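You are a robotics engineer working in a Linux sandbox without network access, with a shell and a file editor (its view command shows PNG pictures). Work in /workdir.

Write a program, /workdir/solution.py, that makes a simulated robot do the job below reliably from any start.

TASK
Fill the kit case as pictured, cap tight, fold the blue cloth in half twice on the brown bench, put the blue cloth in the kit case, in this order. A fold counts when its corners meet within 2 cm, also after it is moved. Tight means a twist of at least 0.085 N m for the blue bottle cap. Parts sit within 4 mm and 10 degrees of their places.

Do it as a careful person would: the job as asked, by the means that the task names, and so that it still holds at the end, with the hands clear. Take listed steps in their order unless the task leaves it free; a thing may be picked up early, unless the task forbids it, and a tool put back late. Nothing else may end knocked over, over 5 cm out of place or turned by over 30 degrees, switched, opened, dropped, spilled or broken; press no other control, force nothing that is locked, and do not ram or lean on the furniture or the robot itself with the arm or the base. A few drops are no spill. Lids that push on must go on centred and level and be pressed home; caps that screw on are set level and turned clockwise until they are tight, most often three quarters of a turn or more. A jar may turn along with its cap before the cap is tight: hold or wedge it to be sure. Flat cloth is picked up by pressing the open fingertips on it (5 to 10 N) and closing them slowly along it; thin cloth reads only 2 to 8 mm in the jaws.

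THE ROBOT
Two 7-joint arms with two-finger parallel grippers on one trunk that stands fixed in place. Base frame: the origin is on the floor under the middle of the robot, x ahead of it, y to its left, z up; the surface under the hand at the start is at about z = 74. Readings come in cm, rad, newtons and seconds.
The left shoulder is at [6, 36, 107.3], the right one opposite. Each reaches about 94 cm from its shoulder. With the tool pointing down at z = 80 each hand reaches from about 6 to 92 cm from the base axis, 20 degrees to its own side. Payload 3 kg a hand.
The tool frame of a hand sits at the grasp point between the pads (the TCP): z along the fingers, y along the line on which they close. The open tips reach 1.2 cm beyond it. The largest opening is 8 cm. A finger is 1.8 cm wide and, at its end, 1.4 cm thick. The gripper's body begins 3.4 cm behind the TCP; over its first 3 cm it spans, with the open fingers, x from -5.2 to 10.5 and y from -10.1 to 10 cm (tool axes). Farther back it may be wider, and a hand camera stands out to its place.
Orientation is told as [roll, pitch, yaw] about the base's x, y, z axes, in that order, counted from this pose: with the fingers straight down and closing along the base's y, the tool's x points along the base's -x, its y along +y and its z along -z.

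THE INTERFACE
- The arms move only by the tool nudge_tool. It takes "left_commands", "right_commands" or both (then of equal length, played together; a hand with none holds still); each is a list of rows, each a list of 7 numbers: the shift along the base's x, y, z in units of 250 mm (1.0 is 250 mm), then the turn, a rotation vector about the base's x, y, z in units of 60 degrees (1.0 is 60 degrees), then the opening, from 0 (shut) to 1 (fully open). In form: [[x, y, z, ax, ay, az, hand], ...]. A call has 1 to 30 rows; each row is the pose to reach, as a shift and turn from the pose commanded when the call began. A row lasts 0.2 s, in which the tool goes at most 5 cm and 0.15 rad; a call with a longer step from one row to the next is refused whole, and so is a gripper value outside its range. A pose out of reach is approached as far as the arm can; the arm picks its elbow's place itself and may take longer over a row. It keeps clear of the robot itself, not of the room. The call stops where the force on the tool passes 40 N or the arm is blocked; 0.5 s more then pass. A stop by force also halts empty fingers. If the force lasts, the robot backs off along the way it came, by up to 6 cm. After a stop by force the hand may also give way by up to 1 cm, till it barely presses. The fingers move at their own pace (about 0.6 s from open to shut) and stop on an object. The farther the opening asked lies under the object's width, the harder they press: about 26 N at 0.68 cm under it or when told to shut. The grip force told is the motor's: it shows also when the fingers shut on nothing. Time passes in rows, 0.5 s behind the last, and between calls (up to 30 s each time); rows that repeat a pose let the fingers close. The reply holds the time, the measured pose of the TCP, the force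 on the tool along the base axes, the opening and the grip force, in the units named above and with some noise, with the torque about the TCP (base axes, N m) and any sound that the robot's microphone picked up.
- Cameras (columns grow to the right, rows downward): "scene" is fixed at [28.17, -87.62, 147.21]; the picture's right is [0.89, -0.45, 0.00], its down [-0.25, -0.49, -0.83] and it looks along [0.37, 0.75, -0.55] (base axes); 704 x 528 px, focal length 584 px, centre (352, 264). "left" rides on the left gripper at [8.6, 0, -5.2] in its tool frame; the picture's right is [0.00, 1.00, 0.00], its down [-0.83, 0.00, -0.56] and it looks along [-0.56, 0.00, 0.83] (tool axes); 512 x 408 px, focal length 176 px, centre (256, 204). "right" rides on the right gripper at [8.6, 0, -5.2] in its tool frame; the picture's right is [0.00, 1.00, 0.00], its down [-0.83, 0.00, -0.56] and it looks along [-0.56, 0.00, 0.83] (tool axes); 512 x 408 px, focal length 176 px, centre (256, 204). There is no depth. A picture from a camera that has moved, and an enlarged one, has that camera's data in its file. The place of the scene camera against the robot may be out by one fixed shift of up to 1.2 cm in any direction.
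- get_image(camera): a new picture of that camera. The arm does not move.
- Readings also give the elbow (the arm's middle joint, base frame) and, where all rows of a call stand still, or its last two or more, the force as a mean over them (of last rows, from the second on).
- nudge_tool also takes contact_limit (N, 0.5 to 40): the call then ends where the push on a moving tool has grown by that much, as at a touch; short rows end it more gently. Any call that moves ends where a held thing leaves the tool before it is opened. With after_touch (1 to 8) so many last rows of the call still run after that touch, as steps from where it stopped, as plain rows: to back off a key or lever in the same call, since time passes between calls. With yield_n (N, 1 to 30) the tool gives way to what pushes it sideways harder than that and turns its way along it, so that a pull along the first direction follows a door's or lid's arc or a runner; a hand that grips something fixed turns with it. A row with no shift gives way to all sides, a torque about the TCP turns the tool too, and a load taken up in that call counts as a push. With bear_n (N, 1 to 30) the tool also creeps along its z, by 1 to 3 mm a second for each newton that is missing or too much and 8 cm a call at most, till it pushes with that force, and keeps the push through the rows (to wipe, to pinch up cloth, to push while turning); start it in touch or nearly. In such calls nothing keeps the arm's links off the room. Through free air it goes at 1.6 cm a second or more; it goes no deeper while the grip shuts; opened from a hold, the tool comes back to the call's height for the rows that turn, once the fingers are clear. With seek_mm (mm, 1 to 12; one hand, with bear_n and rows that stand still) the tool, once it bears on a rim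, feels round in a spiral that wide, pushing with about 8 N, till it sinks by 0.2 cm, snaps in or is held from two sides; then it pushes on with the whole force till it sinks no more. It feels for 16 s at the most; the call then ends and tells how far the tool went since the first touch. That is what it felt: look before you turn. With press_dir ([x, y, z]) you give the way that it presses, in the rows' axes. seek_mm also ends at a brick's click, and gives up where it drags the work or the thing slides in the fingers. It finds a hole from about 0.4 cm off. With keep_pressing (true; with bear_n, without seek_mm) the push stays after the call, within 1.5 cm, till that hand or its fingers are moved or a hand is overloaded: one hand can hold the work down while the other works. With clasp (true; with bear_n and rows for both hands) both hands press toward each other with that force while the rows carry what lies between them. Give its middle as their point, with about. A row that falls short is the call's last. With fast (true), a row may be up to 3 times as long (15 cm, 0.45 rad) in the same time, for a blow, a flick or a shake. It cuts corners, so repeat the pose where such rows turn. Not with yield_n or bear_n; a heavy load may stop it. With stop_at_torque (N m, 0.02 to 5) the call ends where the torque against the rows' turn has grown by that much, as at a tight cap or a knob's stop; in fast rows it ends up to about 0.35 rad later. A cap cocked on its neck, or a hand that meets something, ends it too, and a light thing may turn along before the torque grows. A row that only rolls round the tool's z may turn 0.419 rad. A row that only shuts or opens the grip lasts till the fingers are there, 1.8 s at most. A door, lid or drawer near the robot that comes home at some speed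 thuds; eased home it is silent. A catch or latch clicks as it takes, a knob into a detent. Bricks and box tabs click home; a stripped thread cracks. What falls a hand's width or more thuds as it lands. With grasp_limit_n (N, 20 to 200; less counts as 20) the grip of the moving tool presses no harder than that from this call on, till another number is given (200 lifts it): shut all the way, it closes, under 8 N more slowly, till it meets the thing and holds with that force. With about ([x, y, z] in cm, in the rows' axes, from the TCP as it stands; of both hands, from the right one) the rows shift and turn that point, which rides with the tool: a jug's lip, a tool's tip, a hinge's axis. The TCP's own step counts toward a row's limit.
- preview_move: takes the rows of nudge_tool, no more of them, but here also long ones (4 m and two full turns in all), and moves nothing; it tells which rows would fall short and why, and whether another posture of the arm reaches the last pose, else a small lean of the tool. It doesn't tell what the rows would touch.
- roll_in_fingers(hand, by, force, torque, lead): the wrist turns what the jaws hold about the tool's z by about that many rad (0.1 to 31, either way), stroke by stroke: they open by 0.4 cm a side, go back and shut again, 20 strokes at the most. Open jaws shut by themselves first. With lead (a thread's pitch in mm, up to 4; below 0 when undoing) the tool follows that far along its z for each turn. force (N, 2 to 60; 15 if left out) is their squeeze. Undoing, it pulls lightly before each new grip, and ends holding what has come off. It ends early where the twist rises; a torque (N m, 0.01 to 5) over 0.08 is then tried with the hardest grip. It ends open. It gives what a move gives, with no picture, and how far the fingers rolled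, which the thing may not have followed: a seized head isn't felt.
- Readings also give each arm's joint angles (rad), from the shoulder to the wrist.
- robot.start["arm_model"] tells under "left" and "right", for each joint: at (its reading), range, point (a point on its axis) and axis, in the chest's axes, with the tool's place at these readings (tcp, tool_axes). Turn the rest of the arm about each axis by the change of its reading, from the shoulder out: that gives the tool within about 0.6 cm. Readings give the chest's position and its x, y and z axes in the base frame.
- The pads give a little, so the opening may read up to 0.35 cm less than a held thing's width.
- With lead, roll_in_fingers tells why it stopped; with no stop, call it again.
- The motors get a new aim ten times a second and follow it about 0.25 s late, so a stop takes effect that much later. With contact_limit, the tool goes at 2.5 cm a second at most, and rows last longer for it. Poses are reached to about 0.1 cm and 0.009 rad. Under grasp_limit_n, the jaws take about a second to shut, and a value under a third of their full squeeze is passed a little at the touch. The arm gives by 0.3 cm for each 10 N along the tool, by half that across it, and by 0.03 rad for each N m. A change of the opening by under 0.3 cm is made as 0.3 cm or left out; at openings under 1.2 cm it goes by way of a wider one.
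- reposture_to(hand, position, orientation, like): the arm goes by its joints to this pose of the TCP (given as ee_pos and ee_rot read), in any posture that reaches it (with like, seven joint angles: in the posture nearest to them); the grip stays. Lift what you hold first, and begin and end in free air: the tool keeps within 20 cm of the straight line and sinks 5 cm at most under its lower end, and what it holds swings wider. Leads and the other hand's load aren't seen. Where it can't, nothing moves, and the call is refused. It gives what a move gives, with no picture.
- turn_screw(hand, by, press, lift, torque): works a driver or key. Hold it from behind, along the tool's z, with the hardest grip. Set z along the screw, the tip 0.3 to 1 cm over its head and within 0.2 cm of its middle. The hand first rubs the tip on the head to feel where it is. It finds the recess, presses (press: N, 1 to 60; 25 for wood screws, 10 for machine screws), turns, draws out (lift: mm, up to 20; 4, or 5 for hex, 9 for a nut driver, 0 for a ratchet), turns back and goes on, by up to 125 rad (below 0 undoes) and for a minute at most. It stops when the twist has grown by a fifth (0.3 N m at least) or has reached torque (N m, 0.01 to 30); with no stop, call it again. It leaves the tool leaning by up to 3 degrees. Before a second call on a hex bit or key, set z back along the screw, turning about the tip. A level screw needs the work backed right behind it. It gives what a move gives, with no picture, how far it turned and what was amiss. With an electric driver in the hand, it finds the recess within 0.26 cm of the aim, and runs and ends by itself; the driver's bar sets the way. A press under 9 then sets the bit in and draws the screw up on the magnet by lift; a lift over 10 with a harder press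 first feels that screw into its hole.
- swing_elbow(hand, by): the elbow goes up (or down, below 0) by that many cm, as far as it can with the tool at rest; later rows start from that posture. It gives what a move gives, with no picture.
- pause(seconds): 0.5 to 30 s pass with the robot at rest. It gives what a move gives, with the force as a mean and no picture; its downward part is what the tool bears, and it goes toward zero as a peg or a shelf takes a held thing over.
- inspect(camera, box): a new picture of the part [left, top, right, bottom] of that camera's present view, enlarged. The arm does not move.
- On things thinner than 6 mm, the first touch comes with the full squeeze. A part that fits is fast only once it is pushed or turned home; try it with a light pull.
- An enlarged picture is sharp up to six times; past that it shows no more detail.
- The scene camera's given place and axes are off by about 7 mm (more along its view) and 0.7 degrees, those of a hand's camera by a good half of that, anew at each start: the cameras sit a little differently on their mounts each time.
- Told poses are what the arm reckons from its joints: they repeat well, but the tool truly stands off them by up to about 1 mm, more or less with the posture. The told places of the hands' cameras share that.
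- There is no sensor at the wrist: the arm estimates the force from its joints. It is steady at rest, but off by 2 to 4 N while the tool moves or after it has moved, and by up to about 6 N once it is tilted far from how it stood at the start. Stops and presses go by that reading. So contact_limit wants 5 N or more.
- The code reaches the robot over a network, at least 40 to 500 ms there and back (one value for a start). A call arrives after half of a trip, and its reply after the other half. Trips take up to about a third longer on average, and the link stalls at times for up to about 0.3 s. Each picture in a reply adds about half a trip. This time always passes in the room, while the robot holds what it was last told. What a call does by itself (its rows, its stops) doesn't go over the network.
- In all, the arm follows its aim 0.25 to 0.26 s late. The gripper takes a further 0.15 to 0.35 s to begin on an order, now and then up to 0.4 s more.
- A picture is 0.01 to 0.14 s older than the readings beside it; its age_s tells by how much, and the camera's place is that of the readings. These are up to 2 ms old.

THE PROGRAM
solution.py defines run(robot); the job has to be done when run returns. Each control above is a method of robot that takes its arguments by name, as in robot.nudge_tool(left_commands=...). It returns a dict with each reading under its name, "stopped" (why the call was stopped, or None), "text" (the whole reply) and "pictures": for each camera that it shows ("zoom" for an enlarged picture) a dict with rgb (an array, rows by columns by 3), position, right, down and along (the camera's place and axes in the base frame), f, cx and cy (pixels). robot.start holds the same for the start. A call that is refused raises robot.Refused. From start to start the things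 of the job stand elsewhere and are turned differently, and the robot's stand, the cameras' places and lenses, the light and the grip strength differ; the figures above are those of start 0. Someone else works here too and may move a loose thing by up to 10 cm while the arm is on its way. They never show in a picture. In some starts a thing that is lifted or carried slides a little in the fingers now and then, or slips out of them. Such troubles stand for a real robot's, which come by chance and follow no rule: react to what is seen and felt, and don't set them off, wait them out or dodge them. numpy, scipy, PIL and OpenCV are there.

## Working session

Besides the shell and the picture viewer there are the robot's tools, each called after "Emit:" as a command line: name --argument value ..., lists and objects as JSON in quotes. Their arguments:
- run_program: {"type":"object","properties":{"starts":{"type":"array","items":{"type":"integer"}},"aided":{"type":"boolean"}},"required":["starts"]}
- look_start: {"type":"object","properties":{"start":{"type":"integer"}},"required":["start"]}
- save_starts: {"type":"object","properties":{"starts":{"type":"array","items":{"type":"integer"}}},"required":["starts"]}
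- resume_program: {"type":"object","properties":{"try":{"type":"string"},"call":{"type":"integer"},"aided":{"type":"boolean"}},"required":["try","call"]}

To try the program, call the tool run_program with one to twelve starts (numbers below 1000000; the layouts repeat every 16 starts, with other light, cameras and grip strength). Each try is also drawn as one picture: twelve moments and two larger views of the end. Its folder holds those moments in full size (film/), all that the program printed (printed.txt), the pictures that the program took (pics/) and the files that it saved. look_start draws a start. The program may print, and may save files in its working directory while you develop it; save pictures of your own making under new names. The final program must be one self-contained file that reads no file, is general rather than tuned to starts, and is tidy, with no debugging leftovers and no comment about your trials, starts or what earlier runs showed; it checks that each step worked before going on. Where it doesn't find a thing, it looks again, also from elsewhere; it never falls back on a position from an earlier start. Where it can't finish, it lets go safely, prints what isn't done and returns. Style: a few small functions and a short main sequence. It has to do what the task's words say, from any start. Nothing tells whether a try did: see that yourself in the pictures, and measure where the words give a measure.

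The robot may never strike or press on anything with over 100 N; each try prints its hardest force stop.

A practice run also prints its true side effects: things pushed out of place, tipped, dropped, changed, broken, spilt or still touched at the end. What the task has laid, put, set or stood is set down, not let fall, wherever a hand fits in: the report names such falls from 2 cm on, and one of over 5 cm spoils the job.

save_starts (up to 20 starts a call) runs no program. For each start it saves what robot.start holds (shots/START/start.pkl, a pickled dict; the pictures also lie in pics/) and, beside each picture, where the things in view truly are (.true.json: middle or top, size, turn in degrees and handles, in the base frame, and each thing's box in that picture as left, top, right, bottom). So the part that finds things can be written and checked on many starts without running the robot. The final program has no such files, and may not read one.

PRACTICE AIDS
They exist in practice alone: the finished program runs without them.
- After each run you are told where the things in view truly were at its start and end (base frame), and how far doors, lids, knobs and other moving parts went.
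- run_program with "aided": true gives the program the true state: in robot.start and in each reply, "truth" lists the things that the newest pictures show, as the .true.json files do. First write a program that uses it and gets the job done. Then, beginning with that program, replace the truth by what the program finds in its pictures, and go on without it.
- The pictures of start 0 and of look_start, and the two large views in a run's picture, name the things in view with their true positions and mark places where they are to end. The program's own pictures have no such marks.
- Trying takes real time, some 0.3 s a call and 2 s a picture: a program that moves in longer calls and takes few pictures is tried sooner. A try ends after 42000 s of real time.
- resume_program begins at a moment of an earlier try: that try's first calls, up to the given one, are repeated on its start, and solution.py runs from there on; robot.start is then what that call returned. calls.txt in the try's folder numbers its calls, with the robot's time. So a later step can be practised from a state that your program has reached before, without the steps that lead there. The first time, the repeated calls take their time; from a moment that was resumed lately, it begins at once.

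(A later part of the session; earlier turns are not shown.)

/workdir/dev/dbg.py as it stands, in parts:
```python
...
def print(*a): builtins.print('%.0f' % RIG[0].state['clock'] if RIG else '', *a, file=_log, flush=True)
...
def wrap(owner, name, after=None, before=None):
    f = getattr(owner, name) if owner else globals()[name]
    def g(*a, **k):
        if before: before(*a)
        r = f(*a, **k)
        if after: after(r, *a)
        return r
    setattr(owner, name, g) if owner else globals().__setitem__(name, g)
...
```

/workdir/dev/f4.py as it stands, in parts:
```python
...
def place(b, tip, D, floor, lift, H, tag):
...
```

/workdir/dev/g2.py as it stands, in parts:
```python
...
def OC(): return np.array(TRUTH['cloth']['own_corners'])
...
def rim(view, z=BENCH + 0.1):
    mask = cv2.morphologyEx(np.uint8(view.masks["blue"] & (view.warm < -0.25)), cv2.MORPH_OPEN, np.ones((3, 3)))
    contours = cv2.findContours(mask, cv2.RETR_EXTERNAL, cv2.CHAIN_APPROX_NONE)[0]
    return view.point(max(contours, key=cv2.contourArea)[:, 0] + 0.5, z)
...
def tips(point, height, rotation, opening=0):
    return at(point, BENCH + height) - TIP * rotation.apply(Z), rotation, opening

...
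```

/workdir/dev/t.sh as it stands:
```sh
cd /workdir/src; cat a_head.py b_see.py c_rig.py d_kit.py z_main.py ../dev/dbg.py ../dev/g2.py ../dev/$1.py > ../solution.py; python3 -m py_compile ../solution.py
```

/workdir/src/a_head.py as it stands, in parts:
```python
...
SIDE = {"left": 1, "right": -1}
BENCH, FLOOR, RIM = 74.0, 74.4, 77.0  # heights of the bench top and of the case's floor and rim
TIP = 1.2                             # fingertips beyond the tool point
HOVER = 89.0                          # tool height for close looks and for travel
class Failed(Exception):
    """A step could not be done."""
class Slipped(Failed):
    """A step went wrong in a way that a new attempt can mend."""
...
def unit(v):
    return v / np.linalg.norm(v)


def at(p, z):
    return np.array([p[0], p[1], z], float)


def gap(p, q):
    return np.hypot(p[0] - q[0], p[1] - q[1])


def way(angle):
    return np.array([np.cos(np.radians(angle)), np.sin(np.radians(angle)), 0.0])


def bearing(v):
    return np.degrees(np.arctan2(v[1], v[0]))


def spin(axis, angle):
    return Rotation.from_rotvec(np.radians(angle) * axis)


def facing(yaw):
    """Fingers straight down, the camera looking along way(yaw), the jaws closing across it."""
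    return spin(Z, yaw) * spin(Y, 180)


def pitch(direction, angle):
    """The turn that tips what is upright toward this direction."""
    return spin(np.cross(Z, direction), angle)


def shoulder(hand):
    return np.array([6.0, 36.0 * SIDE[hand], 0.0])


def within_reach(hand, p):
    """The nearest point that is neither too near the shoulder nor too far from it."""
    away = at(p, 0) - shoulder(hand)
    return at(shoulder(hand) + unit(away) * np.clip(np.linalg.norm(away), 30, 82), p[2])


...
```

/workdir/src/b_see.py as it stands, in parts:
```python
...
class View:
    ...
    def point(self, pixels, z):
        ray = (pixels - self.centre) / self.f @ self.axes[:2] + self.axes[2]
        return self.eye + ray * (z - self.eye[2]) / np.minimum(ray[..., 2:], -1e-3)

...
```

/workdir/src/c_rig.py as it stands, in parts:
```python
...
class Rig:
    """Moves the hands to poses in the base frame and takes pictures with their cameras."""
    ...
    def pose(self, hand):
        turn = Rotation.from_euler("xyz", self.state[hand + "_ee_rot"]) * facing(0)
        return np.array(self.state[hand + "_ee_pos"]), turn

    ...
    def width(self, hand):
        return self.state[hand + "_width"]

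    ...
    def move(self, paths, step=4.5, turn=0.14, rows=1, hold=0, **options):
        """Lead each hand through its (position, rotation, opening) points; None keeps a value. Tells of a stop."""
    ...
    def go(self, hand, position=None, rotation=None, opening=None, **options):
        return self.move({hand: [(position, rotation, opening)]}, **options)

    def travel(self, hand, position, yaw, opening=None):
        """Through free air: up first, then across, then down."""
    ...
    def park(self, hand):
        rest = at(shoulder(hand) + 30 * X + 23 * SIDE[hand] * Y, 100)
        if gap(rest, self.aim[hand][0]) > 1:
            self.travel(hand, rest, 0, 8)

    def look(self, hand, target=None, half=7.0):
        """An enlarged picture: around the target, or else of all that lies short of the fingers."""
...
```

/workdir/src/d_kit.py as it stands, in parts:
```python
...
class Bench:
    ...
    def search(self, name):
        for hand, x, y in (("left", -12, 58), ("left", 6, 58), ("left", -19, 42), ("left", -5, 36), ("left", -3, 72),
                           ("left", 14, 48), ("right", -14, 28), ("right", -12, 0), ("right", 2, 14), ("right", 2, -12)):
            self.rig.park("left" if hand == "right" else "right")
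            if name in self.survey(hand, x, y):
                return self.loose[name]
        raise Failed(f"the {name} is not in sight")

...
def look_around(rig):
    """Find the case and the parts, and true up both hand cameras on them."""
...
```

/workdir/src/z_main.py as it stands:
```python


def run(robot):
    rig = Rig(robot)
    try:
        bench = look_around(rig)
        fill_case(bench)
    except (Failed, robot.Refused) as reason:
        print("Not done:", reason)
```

```bash
cd /workdir/dev; cat > h2.py <<'E'

def edge_at(rig, h, t, d, z=0.1):
    p = rim(rig.look(h, t, 7), BENCH + z); p = p[(abs((p - t) @ np.cross(Z, d)) < 1) & (abs((p - t) @ d) < 7)]
    return t + d * ((p - t) @ d).min()
def pinch1(rig, h, edge, d, R0, O, tilt, depth, limit=14):
    R = pitch(d, -tilt) * R0; a = edge + O / 2 * d; n = 0
    rig.move({h: [(at(a, 76 + k), R, O) for k in (5, 3, 2, 1, 0.3, -0.1)]})
    rig.go(h, at(a, 74.7), step=0.1, contact_limit=5)
    z = z0 = rig.pose(h)[0][2]; w = O
    for _ in range(6):
        st = rig.move({h: [(at(a + d * (O - v) / 2, z - depth), R, v) for v in np.linspace(w, 0, 2 + int(2 * w))]}, hold=3, contact_limit=limit)
        if not st: break
        w = rig.width(h); z += 0.02; n += 1
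    return '%.2f/%d/%.2f' % (rig.width(h), n, z0 - 75), a + d * O / 2
V1 = [(.5, 0), (1.2, 0.04), (.5, .08), (1.2, 0), (.5, .04), (1.2, .08)]
def run(robot):
    rig = Rig(robot); print('variant', VAR); O = 4.5
    rig.park('left'); rig.park('right')
    for i in range(18):
        h = ('left', 'right')[i // 9]; k = SIDE[h]; par = V1[(i + VAR) % 6]; s = (2.5, 5, 3.5)[i % 3]
        c = OC(); v = unit(c[3] - c[2]); u = np.cross(v, Z); y = bearing(u) - 90 * k; R = facing(y); t = c[i // 9] - k * s * v
        if i == 9: rig.park('left')
        rig.travel(h, at(t, 84), y, 8)
        r, a = pinch1(rig, h, edge_at(rig, h, t, u) - 0.5 * u, u, R, O, *par); print('A', par, h[0], r)
        rig.move({h: [tips(a, 0.5, R), tips(a - 2.5 * u, 0.5, R, 6), tips(a - 2.5 * u, 9, R, 8)]}, step=1.5); rig.look(h)
E
sh t.sh h2
cat > ta.py <<'E'
import glob,re,collections,sys
A=collections.defaultdict(list)
for d in sorted(glob.glob('/workdir/runs/%s_*'%sys.argv[1])):
    L=open(d+'/log.txt').read().split('\n'); s=d.split('start')[1]; st=''
    for l in L:
        if 'STOP' in l: st+='!'+''.join(re.findall(r'at (\d+) N',l))
        m=re.search(r' ([AB] \(.*\)) (.*)',l)
        if m: A[m[1]].append(f'{s}{m[2]}{st}'.replace(' ',':')); st=''
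for k in sorted(A): print(k,' '.join(A[k]))
E
```

```text
(no output)
```

Emit:
run_program --starts '[14,30,32,60]' --aided true

```text
start 14: the program ran to its end; ended at 284 s after 145 calls; force stops 0; side effects: none; picture: runs/047_start14/film.png
truly, at the start (base frame, cm): silver dip bottle middle [62.7, 29.0, 77.6], turned -15.0 degrees; red polish pot middle [58.5, 36.8, 76.1], turned 177.0 degrees; round brush middle [51.0, 27.1, 79.2], turned 98.0 degrees; blue bottle cap middle [31.4, 29.9, 74.8], turned -59.0 degrees; white pot lid middle [40.1, 24.7, 74.5], turned -43.0 degrees; blue cloth middle [43.3, 0.8, 74.0], its own corners [[28.4, 17.2, 74.1], [27.0, -13.0, 74.1], [57.3, -15.0, 74.1], [58.7, 15.3, 74.1]], 100% lying open; brown bench top [54.0, -2.0, 74.0], turned -90.0 degrees; kit case top [36.0, -32.0, 74.4], turned -90.0 degrees; care kit leaflet middle [70.1, -4.0, 87.3], turned -90.0 degrees; kit case middle [39.0, -32.0, 75.5], turned -90.0 degrees; brush block middle [51.0, 27.1, 75.2], turned -82.0 degrees
truly, at the end (base frame, cm): silver dip bottle middle [62.7, 29.0, 77.6], turned -15.0 degrees; red polish pot middle [58.5, 36.8, 76.1], turned 177.0 degrees; round brush middle [51.0, 27.1, 79.2], turned 98.0 degrees; blue bottle cap middle [31.4, 29.9, 74.8], turned -59.0 degrees; white pot lid middle [40.1, 24.7, 74.5], turned -43.0 degrees; blue cloth middle [41.9, 1.0, 74.3], its own corners [[34.8, 17.1, 74.1], [32.2, -9.6, 74.1], [53.0, -16.0, 74.1], [57.9, 13.8, 74.1]], 86% lying open; brown bench top [54.0, -2.0, 74.0], turned -90.0 degrees; kit case top [36.0, -32.0, 74.4], turned -90.0 degrees; kit case middle [39.0, -32.0, 75.5], turned -90.0 degrees; care kit leaflet middle [70.1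, -4.0, 87.3], turned -90.0 degrees; brush block middle [51.0, 27.1, 75.2], turned -82.0 degrees

start 30: the program ran to its end; ended at 246 s after 145 calls; force stops 0; side effects: none; picture: runs/047_start30/film.png
truly, at the start (base frame, cm): silver dip bottle middle [62.7, 29.0, 77.6], turned -15.0 degrees; red polish pot middle [58.5, 36.8, 76.1], turned 177.0 degrees; round brush middle [51.0, 27.1, 79.2], turned 98.0 degrees; blue bottle cap middle [31.4, 29.9, 74.8], turned -59.0 degrees; white pot lid middle [40.1, 24.7, 74.5], turned -43.0 degrees; blue cloth middle [43.3, 0.8, 74.0], its own corners [[28.4, 17.2, 74.1], [27.0, -13.0, 74.1], [57.3, -15.0, 74.1], [58.7, 15.3, 74.1]], 100% lying open; brown bench top [54.0, -2.0, 74.0], turned -90.0 degrees; kit case top [36.0, -32.0, 74.4], turned -90.0 degrees; brush block middle [51.0, 27.1, 75.2], turned -82.0 degrees; care kit leaflet middle [70.1, -4.0, 87.3], turned -90.0 degrees; kit case middle [39.0, -32.0, 75.5], turned -90.0 degrees
truly, at the end (base frame, cm): silver dip bottle middle [62.7, 29.0, 77.6], turned -15.0 degrees; red polish pot middle [58.5, 36.8, 76.1], turned 177.0 degrees; round brush middle [51.0, 27.1, 79.2], turned 98.0 degrees; blue bottle cap middle [31.4, 29.9, 74.8], turned -59.0 degrees; white pot lid middle [40.1, 24.7, 74.5], turned -43.0 degrees; blue cloth middle [43.9, 1.9, 74.3], its own corners [[33.7, 18.8, 74.4], [28.1, -5.7, 74.1], [55.8, -14.8, 74.1], [58.9, 15.3, 74.1]], 89% lying open; brown bench top [54.0, -2.0, 74.0], turned -90.0 degrees; kit case top [36.0, -32.0, 74.4], turned -90.0 degrees; kit case middle [39.0, -32.0, 75.5], turned -90.0 degrees; brush block middle [51.0, 27.1, 75.2], turned -82.0 degrees; care kit leaflet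 middle [70.1, -4.0, 87.3], turned -90.0 degrees

start 32: the program ran to its end; ended at 257 s after 133 calls; force stops 0; side effects: none; picture: runs/047_start32/film.png
truly, at the start (base frame, cm): silver dip bottle middle [71.6, 45.4, 77.6], turned 162.0 degrees; red polish pot middle [42.6, 40.7, 76.1], turned 57.0 degrees; round brush middle [70.7, 36.8, 79.2], turned 89.0 degrees; blue bottle cap middle [42.3, 31.1, 74.8], turned 29.0 degrees; white pot lid middle [52.6, 33.1, 74.5], turned 79.0 degrees; blue cloth middle [51.8, 6.5, 74.0], its own corners [[35.5, 21.6, 74.1], [36.8, -8.7, 74.1], [67.1, -8.0, 74.1], [65.9, 22.2, 74.1]], 100% lying open; brown bench top [64.0, 8.0, 74.0], turned -90.0 degrees; kit case top [46.0, -22.0, 74.4], turned -90.0 degrees; brush block middle [70.7, 36.8, 75.2], turned -91.0 degrees; kit case middle [49.0, -22.0, 75.5], turned -90.0 degrees
truly, at the end (base frame, cm): silver dip bottle middle [71.6, 45.4, 77.6], turned 162.0 degrees; red polish pot middle [42.6, 40.7, 76.1], turned 57.0 degrees; round brush middle [70.7, 36.8, 79.2], turned 89.0 degrees; blue bottle cap middle [42.3, 31.1, 74.8], turned 29.0 degrees; white pot lid middle [52.6, 33.1, 74.5], turned 79.0 degrees; blue cloth middle [52.9, 8.7, 74.3], its own corners [[45.8, 25.1, 74.4], [40.7, 3.0, 74.1], [65.5, -7.3, 74.1], [66.0, 23.0, 74.1]], 81% lying open; brown bench top [64.0, 8.0, 74.0], turned -90.0 degrees; kit case top [46.0, -22.0, 74.4], turned -90.0 degrees; kit case middle [49.0, -22.0, 75.5], turned -90.0 degrees; care kit leaflet middle [84.4, -3.9, 87.3], turned -85.0 degrees; brush block middle [70.7, 36.8, 75.2], turned -91.0 degrees

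start 60: the program ran to its end; ended at 256 s after 137 calls; force stops 0; side effects: none; picture: runs/047_start60/film.png
truly, at the start (base frame, cm): silver dip bottle middle [64.6, 27.9, 77.6], turned -18.0 degrees; red polish pot middle [48.7, 21.5, 76.1], turned 161.0 degrees; round brush middle [70.7, 20.5, 79.2], turned 67.0 degrees; blue bottle cap middle [58.5, 32.6, 74.8], turned -101.0 degrees; white pot lid middle [44.9, 28.4, 74.5], turned -148.0 degrees; blue cloth middle [49.7, -7.0, 74.0], its own corners [[31.3, 5.4, 74.1], [37.2, -24.3, 74.1], [67.1, -18.9, 74.1], [61.2, 10.8, 74.1]], 100% lying open; brown bench top [64.0, -7.0, 74.0], turned -90.0 degrees; kit case top [46.0, -37.0, 74.4], turned -90.0 degrees; care kit leaflet middle [84.4, -12.3, 87.3], turned -87.0 degrees; kit case middle [49.0, -37.0, 75.5], turned -90.0 degrees; brush block middle [70.7, 20.5, 75.2], turned -113.0 degrees
truly, at the end (base frame, cm): silver dip bottle middle [64.6, 27.9, 77.6], turned -18.0 degrees; red polish pot middle [48.7, 21.5, 76.1], turned 161.0 degrees; round brush middle [70.7, 20.5, 79.2], turned 67.0 degrees; blue bottle cap middle [58.5, 32.6, 74.8], turned -101.0 degrees; white pot lid middle [44.9, 28.4, 74.5], turned -148.0 degrees; blue cloth middle [48.1, -7.2, 74.2], its own corners [[33.7, 7.7, 74.5], [37.4, -20.3, 74.1], [61.9, -22.4, 74.1], [62.3, 7.9, 74.1]], 92% lying open; brown bench top [64.0, -7.0, 74.0], turned -90.0 degrees; kit case top [46.0, -37.0, 74.4], turned -90.0 degrees; kit case middle [49.0, -37.0, 75.5], turned -90.0 degrees; care kit leaflet middle [84.4, -12.3, 87.3], turned -87.0 degrees
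```

```bash
cd /workdir; python3 dev/ta.py 047
```

```text
A (0.5, 0) 14l:0.23/0/0.33 14l:0.23/0/0.34 14r:0.23/0/0.33 30l:0.25/0/0.32 30r:0.24/0/0.27 30r:0.22/0/0.28 32l:0.30/0/0.44 32r:0.23/0/0.33 32r:0.23/0/0.32 60l:0.21/0/0.36 60r:0.24/0/0.32 60r:0.27/0/0.35
A (0.5, 0.04) 14l:0.26/0/0.33 14r:0.23/0/0.35 14r:0.23/0/0.33 30l:0.25/1/0.34 30r:0.21/1/0.26 30r:0.25/1/0.25 32l:0.23/0/0.40 32l:0.27/0/0.44 32r:0.23/0/0.35 60l:0.21/0/0.37 60l:0.27/0/0.41 60r:0.21/1/0.31
A (0.5, 0.08) 14l:0.24/2/0.29 14l:0.73/0/0.33 14r:0.23/0/0.34 30l:0.20/3/0.35 30l:0.29/0/0.39 30r:0.22/0/0.25 32l:0.19/4/0.32 32l:0.30/0/0.36 32r:0.23/0/0.32 60l:0.27/0/0.38 60r:0.21/0/0.35 60r:0.30/0/0.31
A (1.2, 0) 14l:0.26/1/0.29 14r:0.23/0/0.31 14r:0.23/0/0.30 30l:0.22/0/0.31 30l:0.27/0/0.32 30r:0.25/0/0.23 32l:0.23/0/0.31 32l:0.30/0/0.32 32r:0.23/0/0.31 60l:0.00/0/0.34 60l:0.27/0/0.34 60r:0.24/0/0.32
A (1.2, 0.04) 14l:0.20/4/0.28 14l:0.29/3/0.28 14r:0.21/1/0.31 30l:0.20/4/0.31 30l:0.24/0/0.35 30r:0.22/1/0.26 32l:0.27/0/0.33 32r:0.23/0/0.31 32r:0.27/0/0.33 60l:0.24/0/0.31 60r:0.21/2/0.30 60r:0.27/3/0.32
A (1.2, 0.08) 14l:0.24/3/0.30 14r:0.24/0/0.31 14r:0.21/2/0.32 30l:0.21/4/0.31 30r:0.27/0/0.23 30r:0.24/1/0.26 32l:0.30/0/0.33 32r:0.23/0/0.32 32r:0.27/0/0.29 60l:0.21/0/0.32 60l:0.33/0/0.42 60r:0.24/2/0.31
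```

```bash
cd /workdir; cat > src/e_cloth.py <<'E'


# ---------------------------------------------------------------- the cloth

CLOTH = 30.3  # length of its sides
P = dict(ahead=5.2, skew=-3, side=0.7, wide=0, more=0.3, t2=1.5, d2=0.12, s3=7.5, O3=8, d3=0.2, H3=1, lean3=0, pat=1)


def area(rim):
    return cv2.contourArea(np.float32(rim[:, :2]))


def cloth_rim(bench, hand, target=None, height=0.1):
    """Points along the cloth's outline as this hand sees it now, taken to lie at this height over the bench."""
    view = bench.rig.look(hand, target, 9)
    mask = cv2.morphologyEx(np.uint8(view.masks["blue"] & (view.warm < -0.25)), cv2.MORPH_OPEN, np.ones((3, 3)))
    contours = cv2.findContours(mask, cv2.RETR_EXTERNAL, cv2.CHAIN_APPROX_NONE)[0]
    rims = [view.point(contour[:, 0] + 0.5, BENCH + height) for contour in contours]
    rims = [rim for rim in rims if area(rim) > 20 and rim[:, 0].mean() > bench.foam.place[0] - 30]
    if not rims:
        raise Slipped("the cloth is not in sight")
    return max(rims, key=area)


def corner(rim, angle):
    """Where the outermost edges meet at the corner that points along way(angle)."""
    depth = rim @ way(angle)
    near = rim[depth > depth.max() - 3]
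    return at(sum(way(a) * (near @ way(a)).max() for a in (angle - 45, angle + 45)), BENCH)


def edge(rim, near, inward):
    """Where a finger that comes along this line first meets the cloth."""
    met = rim[abs((rim - near) @ np.cross(Z, inward)) < 1.3]
    if not len(met):
        raise Slipped("the cloth is not where it was")
    return near + inward * ((met - near) @ inward).min()


Patch = namedtuple("Patch", "middle yaw size rim")


def survey_cloth(bench, near, z, height=0.1):
    """Look down on the cloth from the height z; gives the rectangle around it."""
    bench.rig.park("left")
    bench.rig.travel("right", within_reach("right", at(near + (9 - (z - BENCH) / 4) * X, z)), 0, 8)
    rim = cloth_rim(bench, "right", height=height)
    middle, _, angle = cv2.minAreaRect(np.float32(rim[:, :2]))
    yaw = (angle + 45) % 90 - 45
    return Patch(at(middle, BENCH), yaw, np.array([np.ptp(rim @ way(yaw + a)) for a in (0, 90)]), rim)


def tips(point, height, rotation, opening=0):
    """The waypoint that has the fingertips at this height over the point."""
    return at(point, BENCH + height) - TIP * rotation.apply(Z), rotation, opening


def touch(rig, hand, point, rotation, opening):
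    """Set the fingertips down lightly; gives the tool's height."""
    rig.move({hand: [(at(point, BENCH + height), rotation, opening) for height in (7.5, 6.5)]})
    rig.go(hand, at(point, BENCH + 2), contact_limit=10)
    rig.go(hand, at(point, BENCH + 0.7), step=0.1, contact_limit=5)
    if rig.pose(hand)[0][2] > BENCH + 2.2 or gap(rig.pose(hand)[0], point) > 0.7:
        raise Slipped("the fingers cannot get at the cloth")
    return rig.pose(hand)[0][2]


def pinch(rig, hand, outside, inward, rotation, span, depth=0.0):
    """One finger pins the cloth while the other sweeps the edge up against it; gives the pinned point."""
    pin, opening = outside + span * inward, span
    z = touch(rig, hand, pin - span / 2 * inward, rotation, span) - depth
    for ease in np.arange(0, 0.2, 0.025):
        closing = [(at(pin - w / 2 * inward, z + ease), rotation, w) for w in np.linspace(opening, 0, 2 + int(2 * opening))]
        if not rig.move({hand: closing}, hold=3, contact_limit=14 + 40 * depth):
            break
        opening = rig.width(hand)
    rig.go(hand, at(pin, z + depth + 0.3), rotation, 0)
    return pin


def keep_cloth(rig, hand, layers):
    if rig.width(hand) < 0.06 * layers + 0.02:
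        raise Slipped("the cloth is not in the fingers")


def find_flat_cloth(bench):
    """Find the spread cloth, and slide it away from the robot if its near corners are out of the hands' reach."""
    rig, near = bench.rig, bench.foam.place + (-8, 30, 0)
    for shift in (0 * X, 0 * X, 0 * X, 12 * Y, 10 * X, -12 * Y):
        try:
            cloth = survey_cloth(bench, near + shift, 106)
        except Slipped:
            continue
        near = cloth.middle
        if abs(cloth.size - CLOTH).max() > 4:
            continue
        if all(gap(corner(cloth.rim, cloth.yaw + 135 * k), shoulder(hand)) > 27 for hand, k in SIDE.items()):
            return cloth
        spot, rotation = near + 11 * way(cloth.yaw), facing(cloth.yaw)
        rig.travel("right", at(spot, HOVER), cloth.yaw)
        rig.go("right", at(spot + 8 * X, touch(rig, "right", spot, rotation, 8) - 0.1), step=0.5, contact_limit=20)
    raise Failed("the cloth does not lie spread within reach")


def fold_toward_robot(bench):
    """Lift the cloth by its near corners, lay its lower half down and bring the upper half back over it."""
    rig, cloth = bench.rig, find_flat_cloth(bench)
    u, v, pins = way(cloth.yaw), way(cloth.yaw + 90), {}
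    for hand, k in reversed(SIDE.items()):
        near, yaw = corner(cloth.rim, cloth.yaw + 135 * k), cloth.yaw - 90 * k
        rig.travel(hand, at(near + 2 * u - 2.5 * k * v, 85), yaw, 8)
        near = corner(cloth_rim(bench, hand, near), cloth.yaw + 135 * k)
        pins[hand] = pinch(rig, hand, near - 0.5 * u - 2.5 * k * v, u, pitch(u, -0.5) * facing(yaw), 4.5)
        keep_cloth(rig, hand, 1)

    def both(points, opening=0, half=gap(*pins.values()) / 2, **options):
        rig.move({hand: [tips(middle + k * half * way(yaw + 90), height, pitch(way(yaw), lean) * facing(yaw - 90 * k), opening)
                         for middle, height, yaw, lean in points] for hand, k in SIDE.items()}, **options)

    start, drop = sum(pins.values()) / 2, CLOTH - 3
    foot = at((max(bench.foam.place[0] - 24, 28), bench.foam.place[1] + 30.5), BENCH)
    both([(start, 3, cloth.yaw, 0), (start + 4 * u, 15, cloth.yaw, 0), (start + 4 * u, drop + 1.5, cloth.yaw, 0),
          (foot, drop + 1.5, 0, 0)], step=2.5, hold=3)
    both([(foot + 2 * X, drop, 0, 0), (foot + 11 * X, drop - 4, 0, 0), (foot + 24 * X, drop - 17, 0, 0), (foot + 16 * X, 8, 0, 10)], step=2)
    lower = [corner(cloth_rim(bench, hand, foot + 2 * X + k * CLOTH / 2 * Y), 135 * k) for hand, k in SIDE.items()]
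    yaw = bearing(lower[0] - lower[1]) - 90 + P['skew']
    end, u = sum(lower) / 2 + P['ahead'] * way(yaw) + P['side'] * Y, way(yaw)
    half = gap(*pins.values()) / 2 + P['wide']
    both([(end + 3 * u, 5.2, yaw, 30), (end, 3.2, yaw, 30)], 0, half, step=1.5)
    both([(end - 3 * u, 3.2, yaw, 30)], 6, half, rows=2, hold=2)
    both([(end - 3 * u, 14, yaw, 0)], 6, step=2)
    return [corner(cloth_rim(bench, hand, near + 3 * u, 0.3), yaw - P['skew'] + 135 * SIDE[hand]) for hand, near in zip(SIDE, lower)]


def fold_leftward(bench, ends):
    """Take both layers at the right end and turn them over onto the left end."""
    rig, v = bench.rig, unit(ends[0] - ends[1])
    u = np.cross(v, Z)
    hinge, near, rotation = sum(ends) / 2 + 8 * u, ends[1] + 8 * u, facing(bearing(u))
    rig.park("right")
    rig.travel("left", at(near, 88), bearing(u), 5)
    near = edge(cloth_rim(bench, "left", near, 0.3), near, v)
    radius = gap(pinch(rig, "left", near - 0.4 * v, v, pitch(v, -P['t2']) * rotation, 5, P['d2']), hinge) - 0.5

    def swing(centre, *stages):
        rig.move({"left": [tips(centre - radius * way(angle)[0] * v, 0.45 + radius * way(angle)[1], pitch(v, lean) * rotation)
                           for angle, lean in stages]}, step=1.5)

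    swing(hinge, (15, 0), (30, 0), (50, 0), (70, 0), (90, 0))
    swing(hinge + P['more'] * v, (110, 10), (130, 25), (150, 25), (165, 20), (176, 10))
    end = rig.aim["left"][0]
    rig.go("left", end + 2 * v + 0.2 * Z, rotation, 4, rows=4, hold=2)
    rig.move({"left": [tips(end + out * v, height, rotation, 4) for out, height in ((4, 1.2), (4, 4), (0, 11))]}, step=1.2)
    return survey_cloth(bench, hinge + CLOTH / 4 * v, 94, 0.5)


def pat(rig, point, yaw, level):
    rig.move({"right": [tips(point, level + height, facing(yaw), 1.5) for height in (7, 5, 4, 3, 2, 1.3, 0.8, 0.5, 0.35)]}, hold=3)


def stow(bench, bundle):
    """Take the bundle at its last crease, trail its loose edges over the rim and lay it on the case's floor."""
    rig, u, v = bench.rig, way(bundle.yaw), way(bundle.yaw + 90)
    near = corner(bundle.rim, bundle.yaw + 135) + P['s3'] * u - CLOTH / 2 * v
    rig.travel("right", at(near + 3 * u, 86), bundle.yaw, 8)
    near = edge(cloth_rim(bench, "right", near, 0.8), near, v)
    pin = pinch(rig, "right", near - 0.3 * v, v, facing(bundle.yaw), P['O3'], P['d3'])
    yaw = bench.foam.yaw
    home, rotation, trail = bench.foam.place - 13.35 * way(yaw), facing(yaw), way(yaw + 90)
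    end, length = home + spin(Z, yaw - bundle.yaw).apply(pin - bundle.middle), 15.5 - P['O3']
    rig.move({"right": [tips(pin, 3, facing(bundle.yaw)), tips(pin + length / 3 * v, length + 4, facing(bundle.yaw)),
                        tips(end + (length + 8) * trail, length + 4, rotation)]}, step=1.5)
    keep_cloth(rig, "right", 4)
    H = P['H3'] + 0.4; rotation2 = pitch(trail, -P['lean3']) * rotation
    rig.move({"right": [tips(end + (length + 4) * trail, 6, rotation), tips(end + 5 * trail, 5, rotation),
                        tips(end + trail, H + 0.6, rotation2), tips(end, H, rotation2)]}, step=1.2)
    rig.go("right", *tips(end - 3 * trail, H, rotation2, 7), rows=4, hold=2)
    rig.go("right", *tips(end - 3 * trail, 12, rotation, 7), step=1.5)
    return survey_cloth(bench, home, 94, 0.9)
E
cat > dev/dbc.py <<'E'

def OC(): return np.array(TRUTH['cloth']['own_corners'])
def S2(tag, r=None):
    if 'cloth' not in TRUTH: return print(tag, r and r.size.round(1))
    t = TRUTH['cloth']; c = OC()[[3, 0, 1, 2]]; d = c[1:]-c[0]
    print(tag, 'x', *['%4.1f' % v for v in d[:, 0]], ' y', *['%4.1f' % v for v in d[:, 1]], ' z', *['%3.1f' % v for v in d[:, 2]], 'top %.1f' % (t['top_z']-74), r and r.size.round(1), 'SP %.1f' % cdist(c, c).max())
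wrap(None, 'pinch', lambda r, rig, h, *a: print('  shut #%d' % rig.robot.n, h, rig.width(h)))
wrap(None, 'fold_toward_robot', lambda r, b: TRUTH and print('f1err', (OC()[0]-OC()[3]).round(1), (OC()[1]-OC()[2]).round(1)))
wrap(None, 'fold_leftward', lambda r, *a: S2('fold2', r))
wrap(None, 'stow', lambda r, *a: S2('case ', r))
E
cat > dev/v.py <<'E'

F1 = [dict(), dict(skew=-5, wide=0.3)]
ST = [dict(), dict(H3=3.5), dict(H3=3.5, lean3=-25), dict(O3=6.5, H3=2.5), dict(s3=6, H3=2.5), dict(s3=9, H3=2.5)]
def run(robot):
    rig = Rig(robot); bench = look_around(rig)
    v = {**F1[VAR // len(ST) % len(F1)], **ST[VAR % len(ST)]}; P.update(v); print('variant', v)
    try:
        b = fold_leftward(bench, fold_toward_robot(bench))
        pat(rig, corner(b.rim, b.yaw + 135) - 2.8 * way(b.yaw + 135), 0, 0); b = survey_cloth(bench, b.middle, 94, 0.5); S2('  pat', b)
        b = stow(bench, b)
        pat(rig, b.middle - 3 * Y, 0, 0.5); b = survey_cloth(bench, b.middle, 94, 0.9); S2('  pat', b)
    except Failed as e: print('FAILED', e)
E
cat > dev/b.sh <<'E'
cd /workdir/src; cat a_head.py b_see.py c_rig.py d_kit.py e_cloth.py z_main.py ../dev/dbg.py ../dev/dbc.py $(for f in "$@"; do echo ../dev/$f.py; done) > ../solution.py; python3 -m py_compile ../solution.py
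E
sh dev/b.sh v
```

```text
(no output)
```

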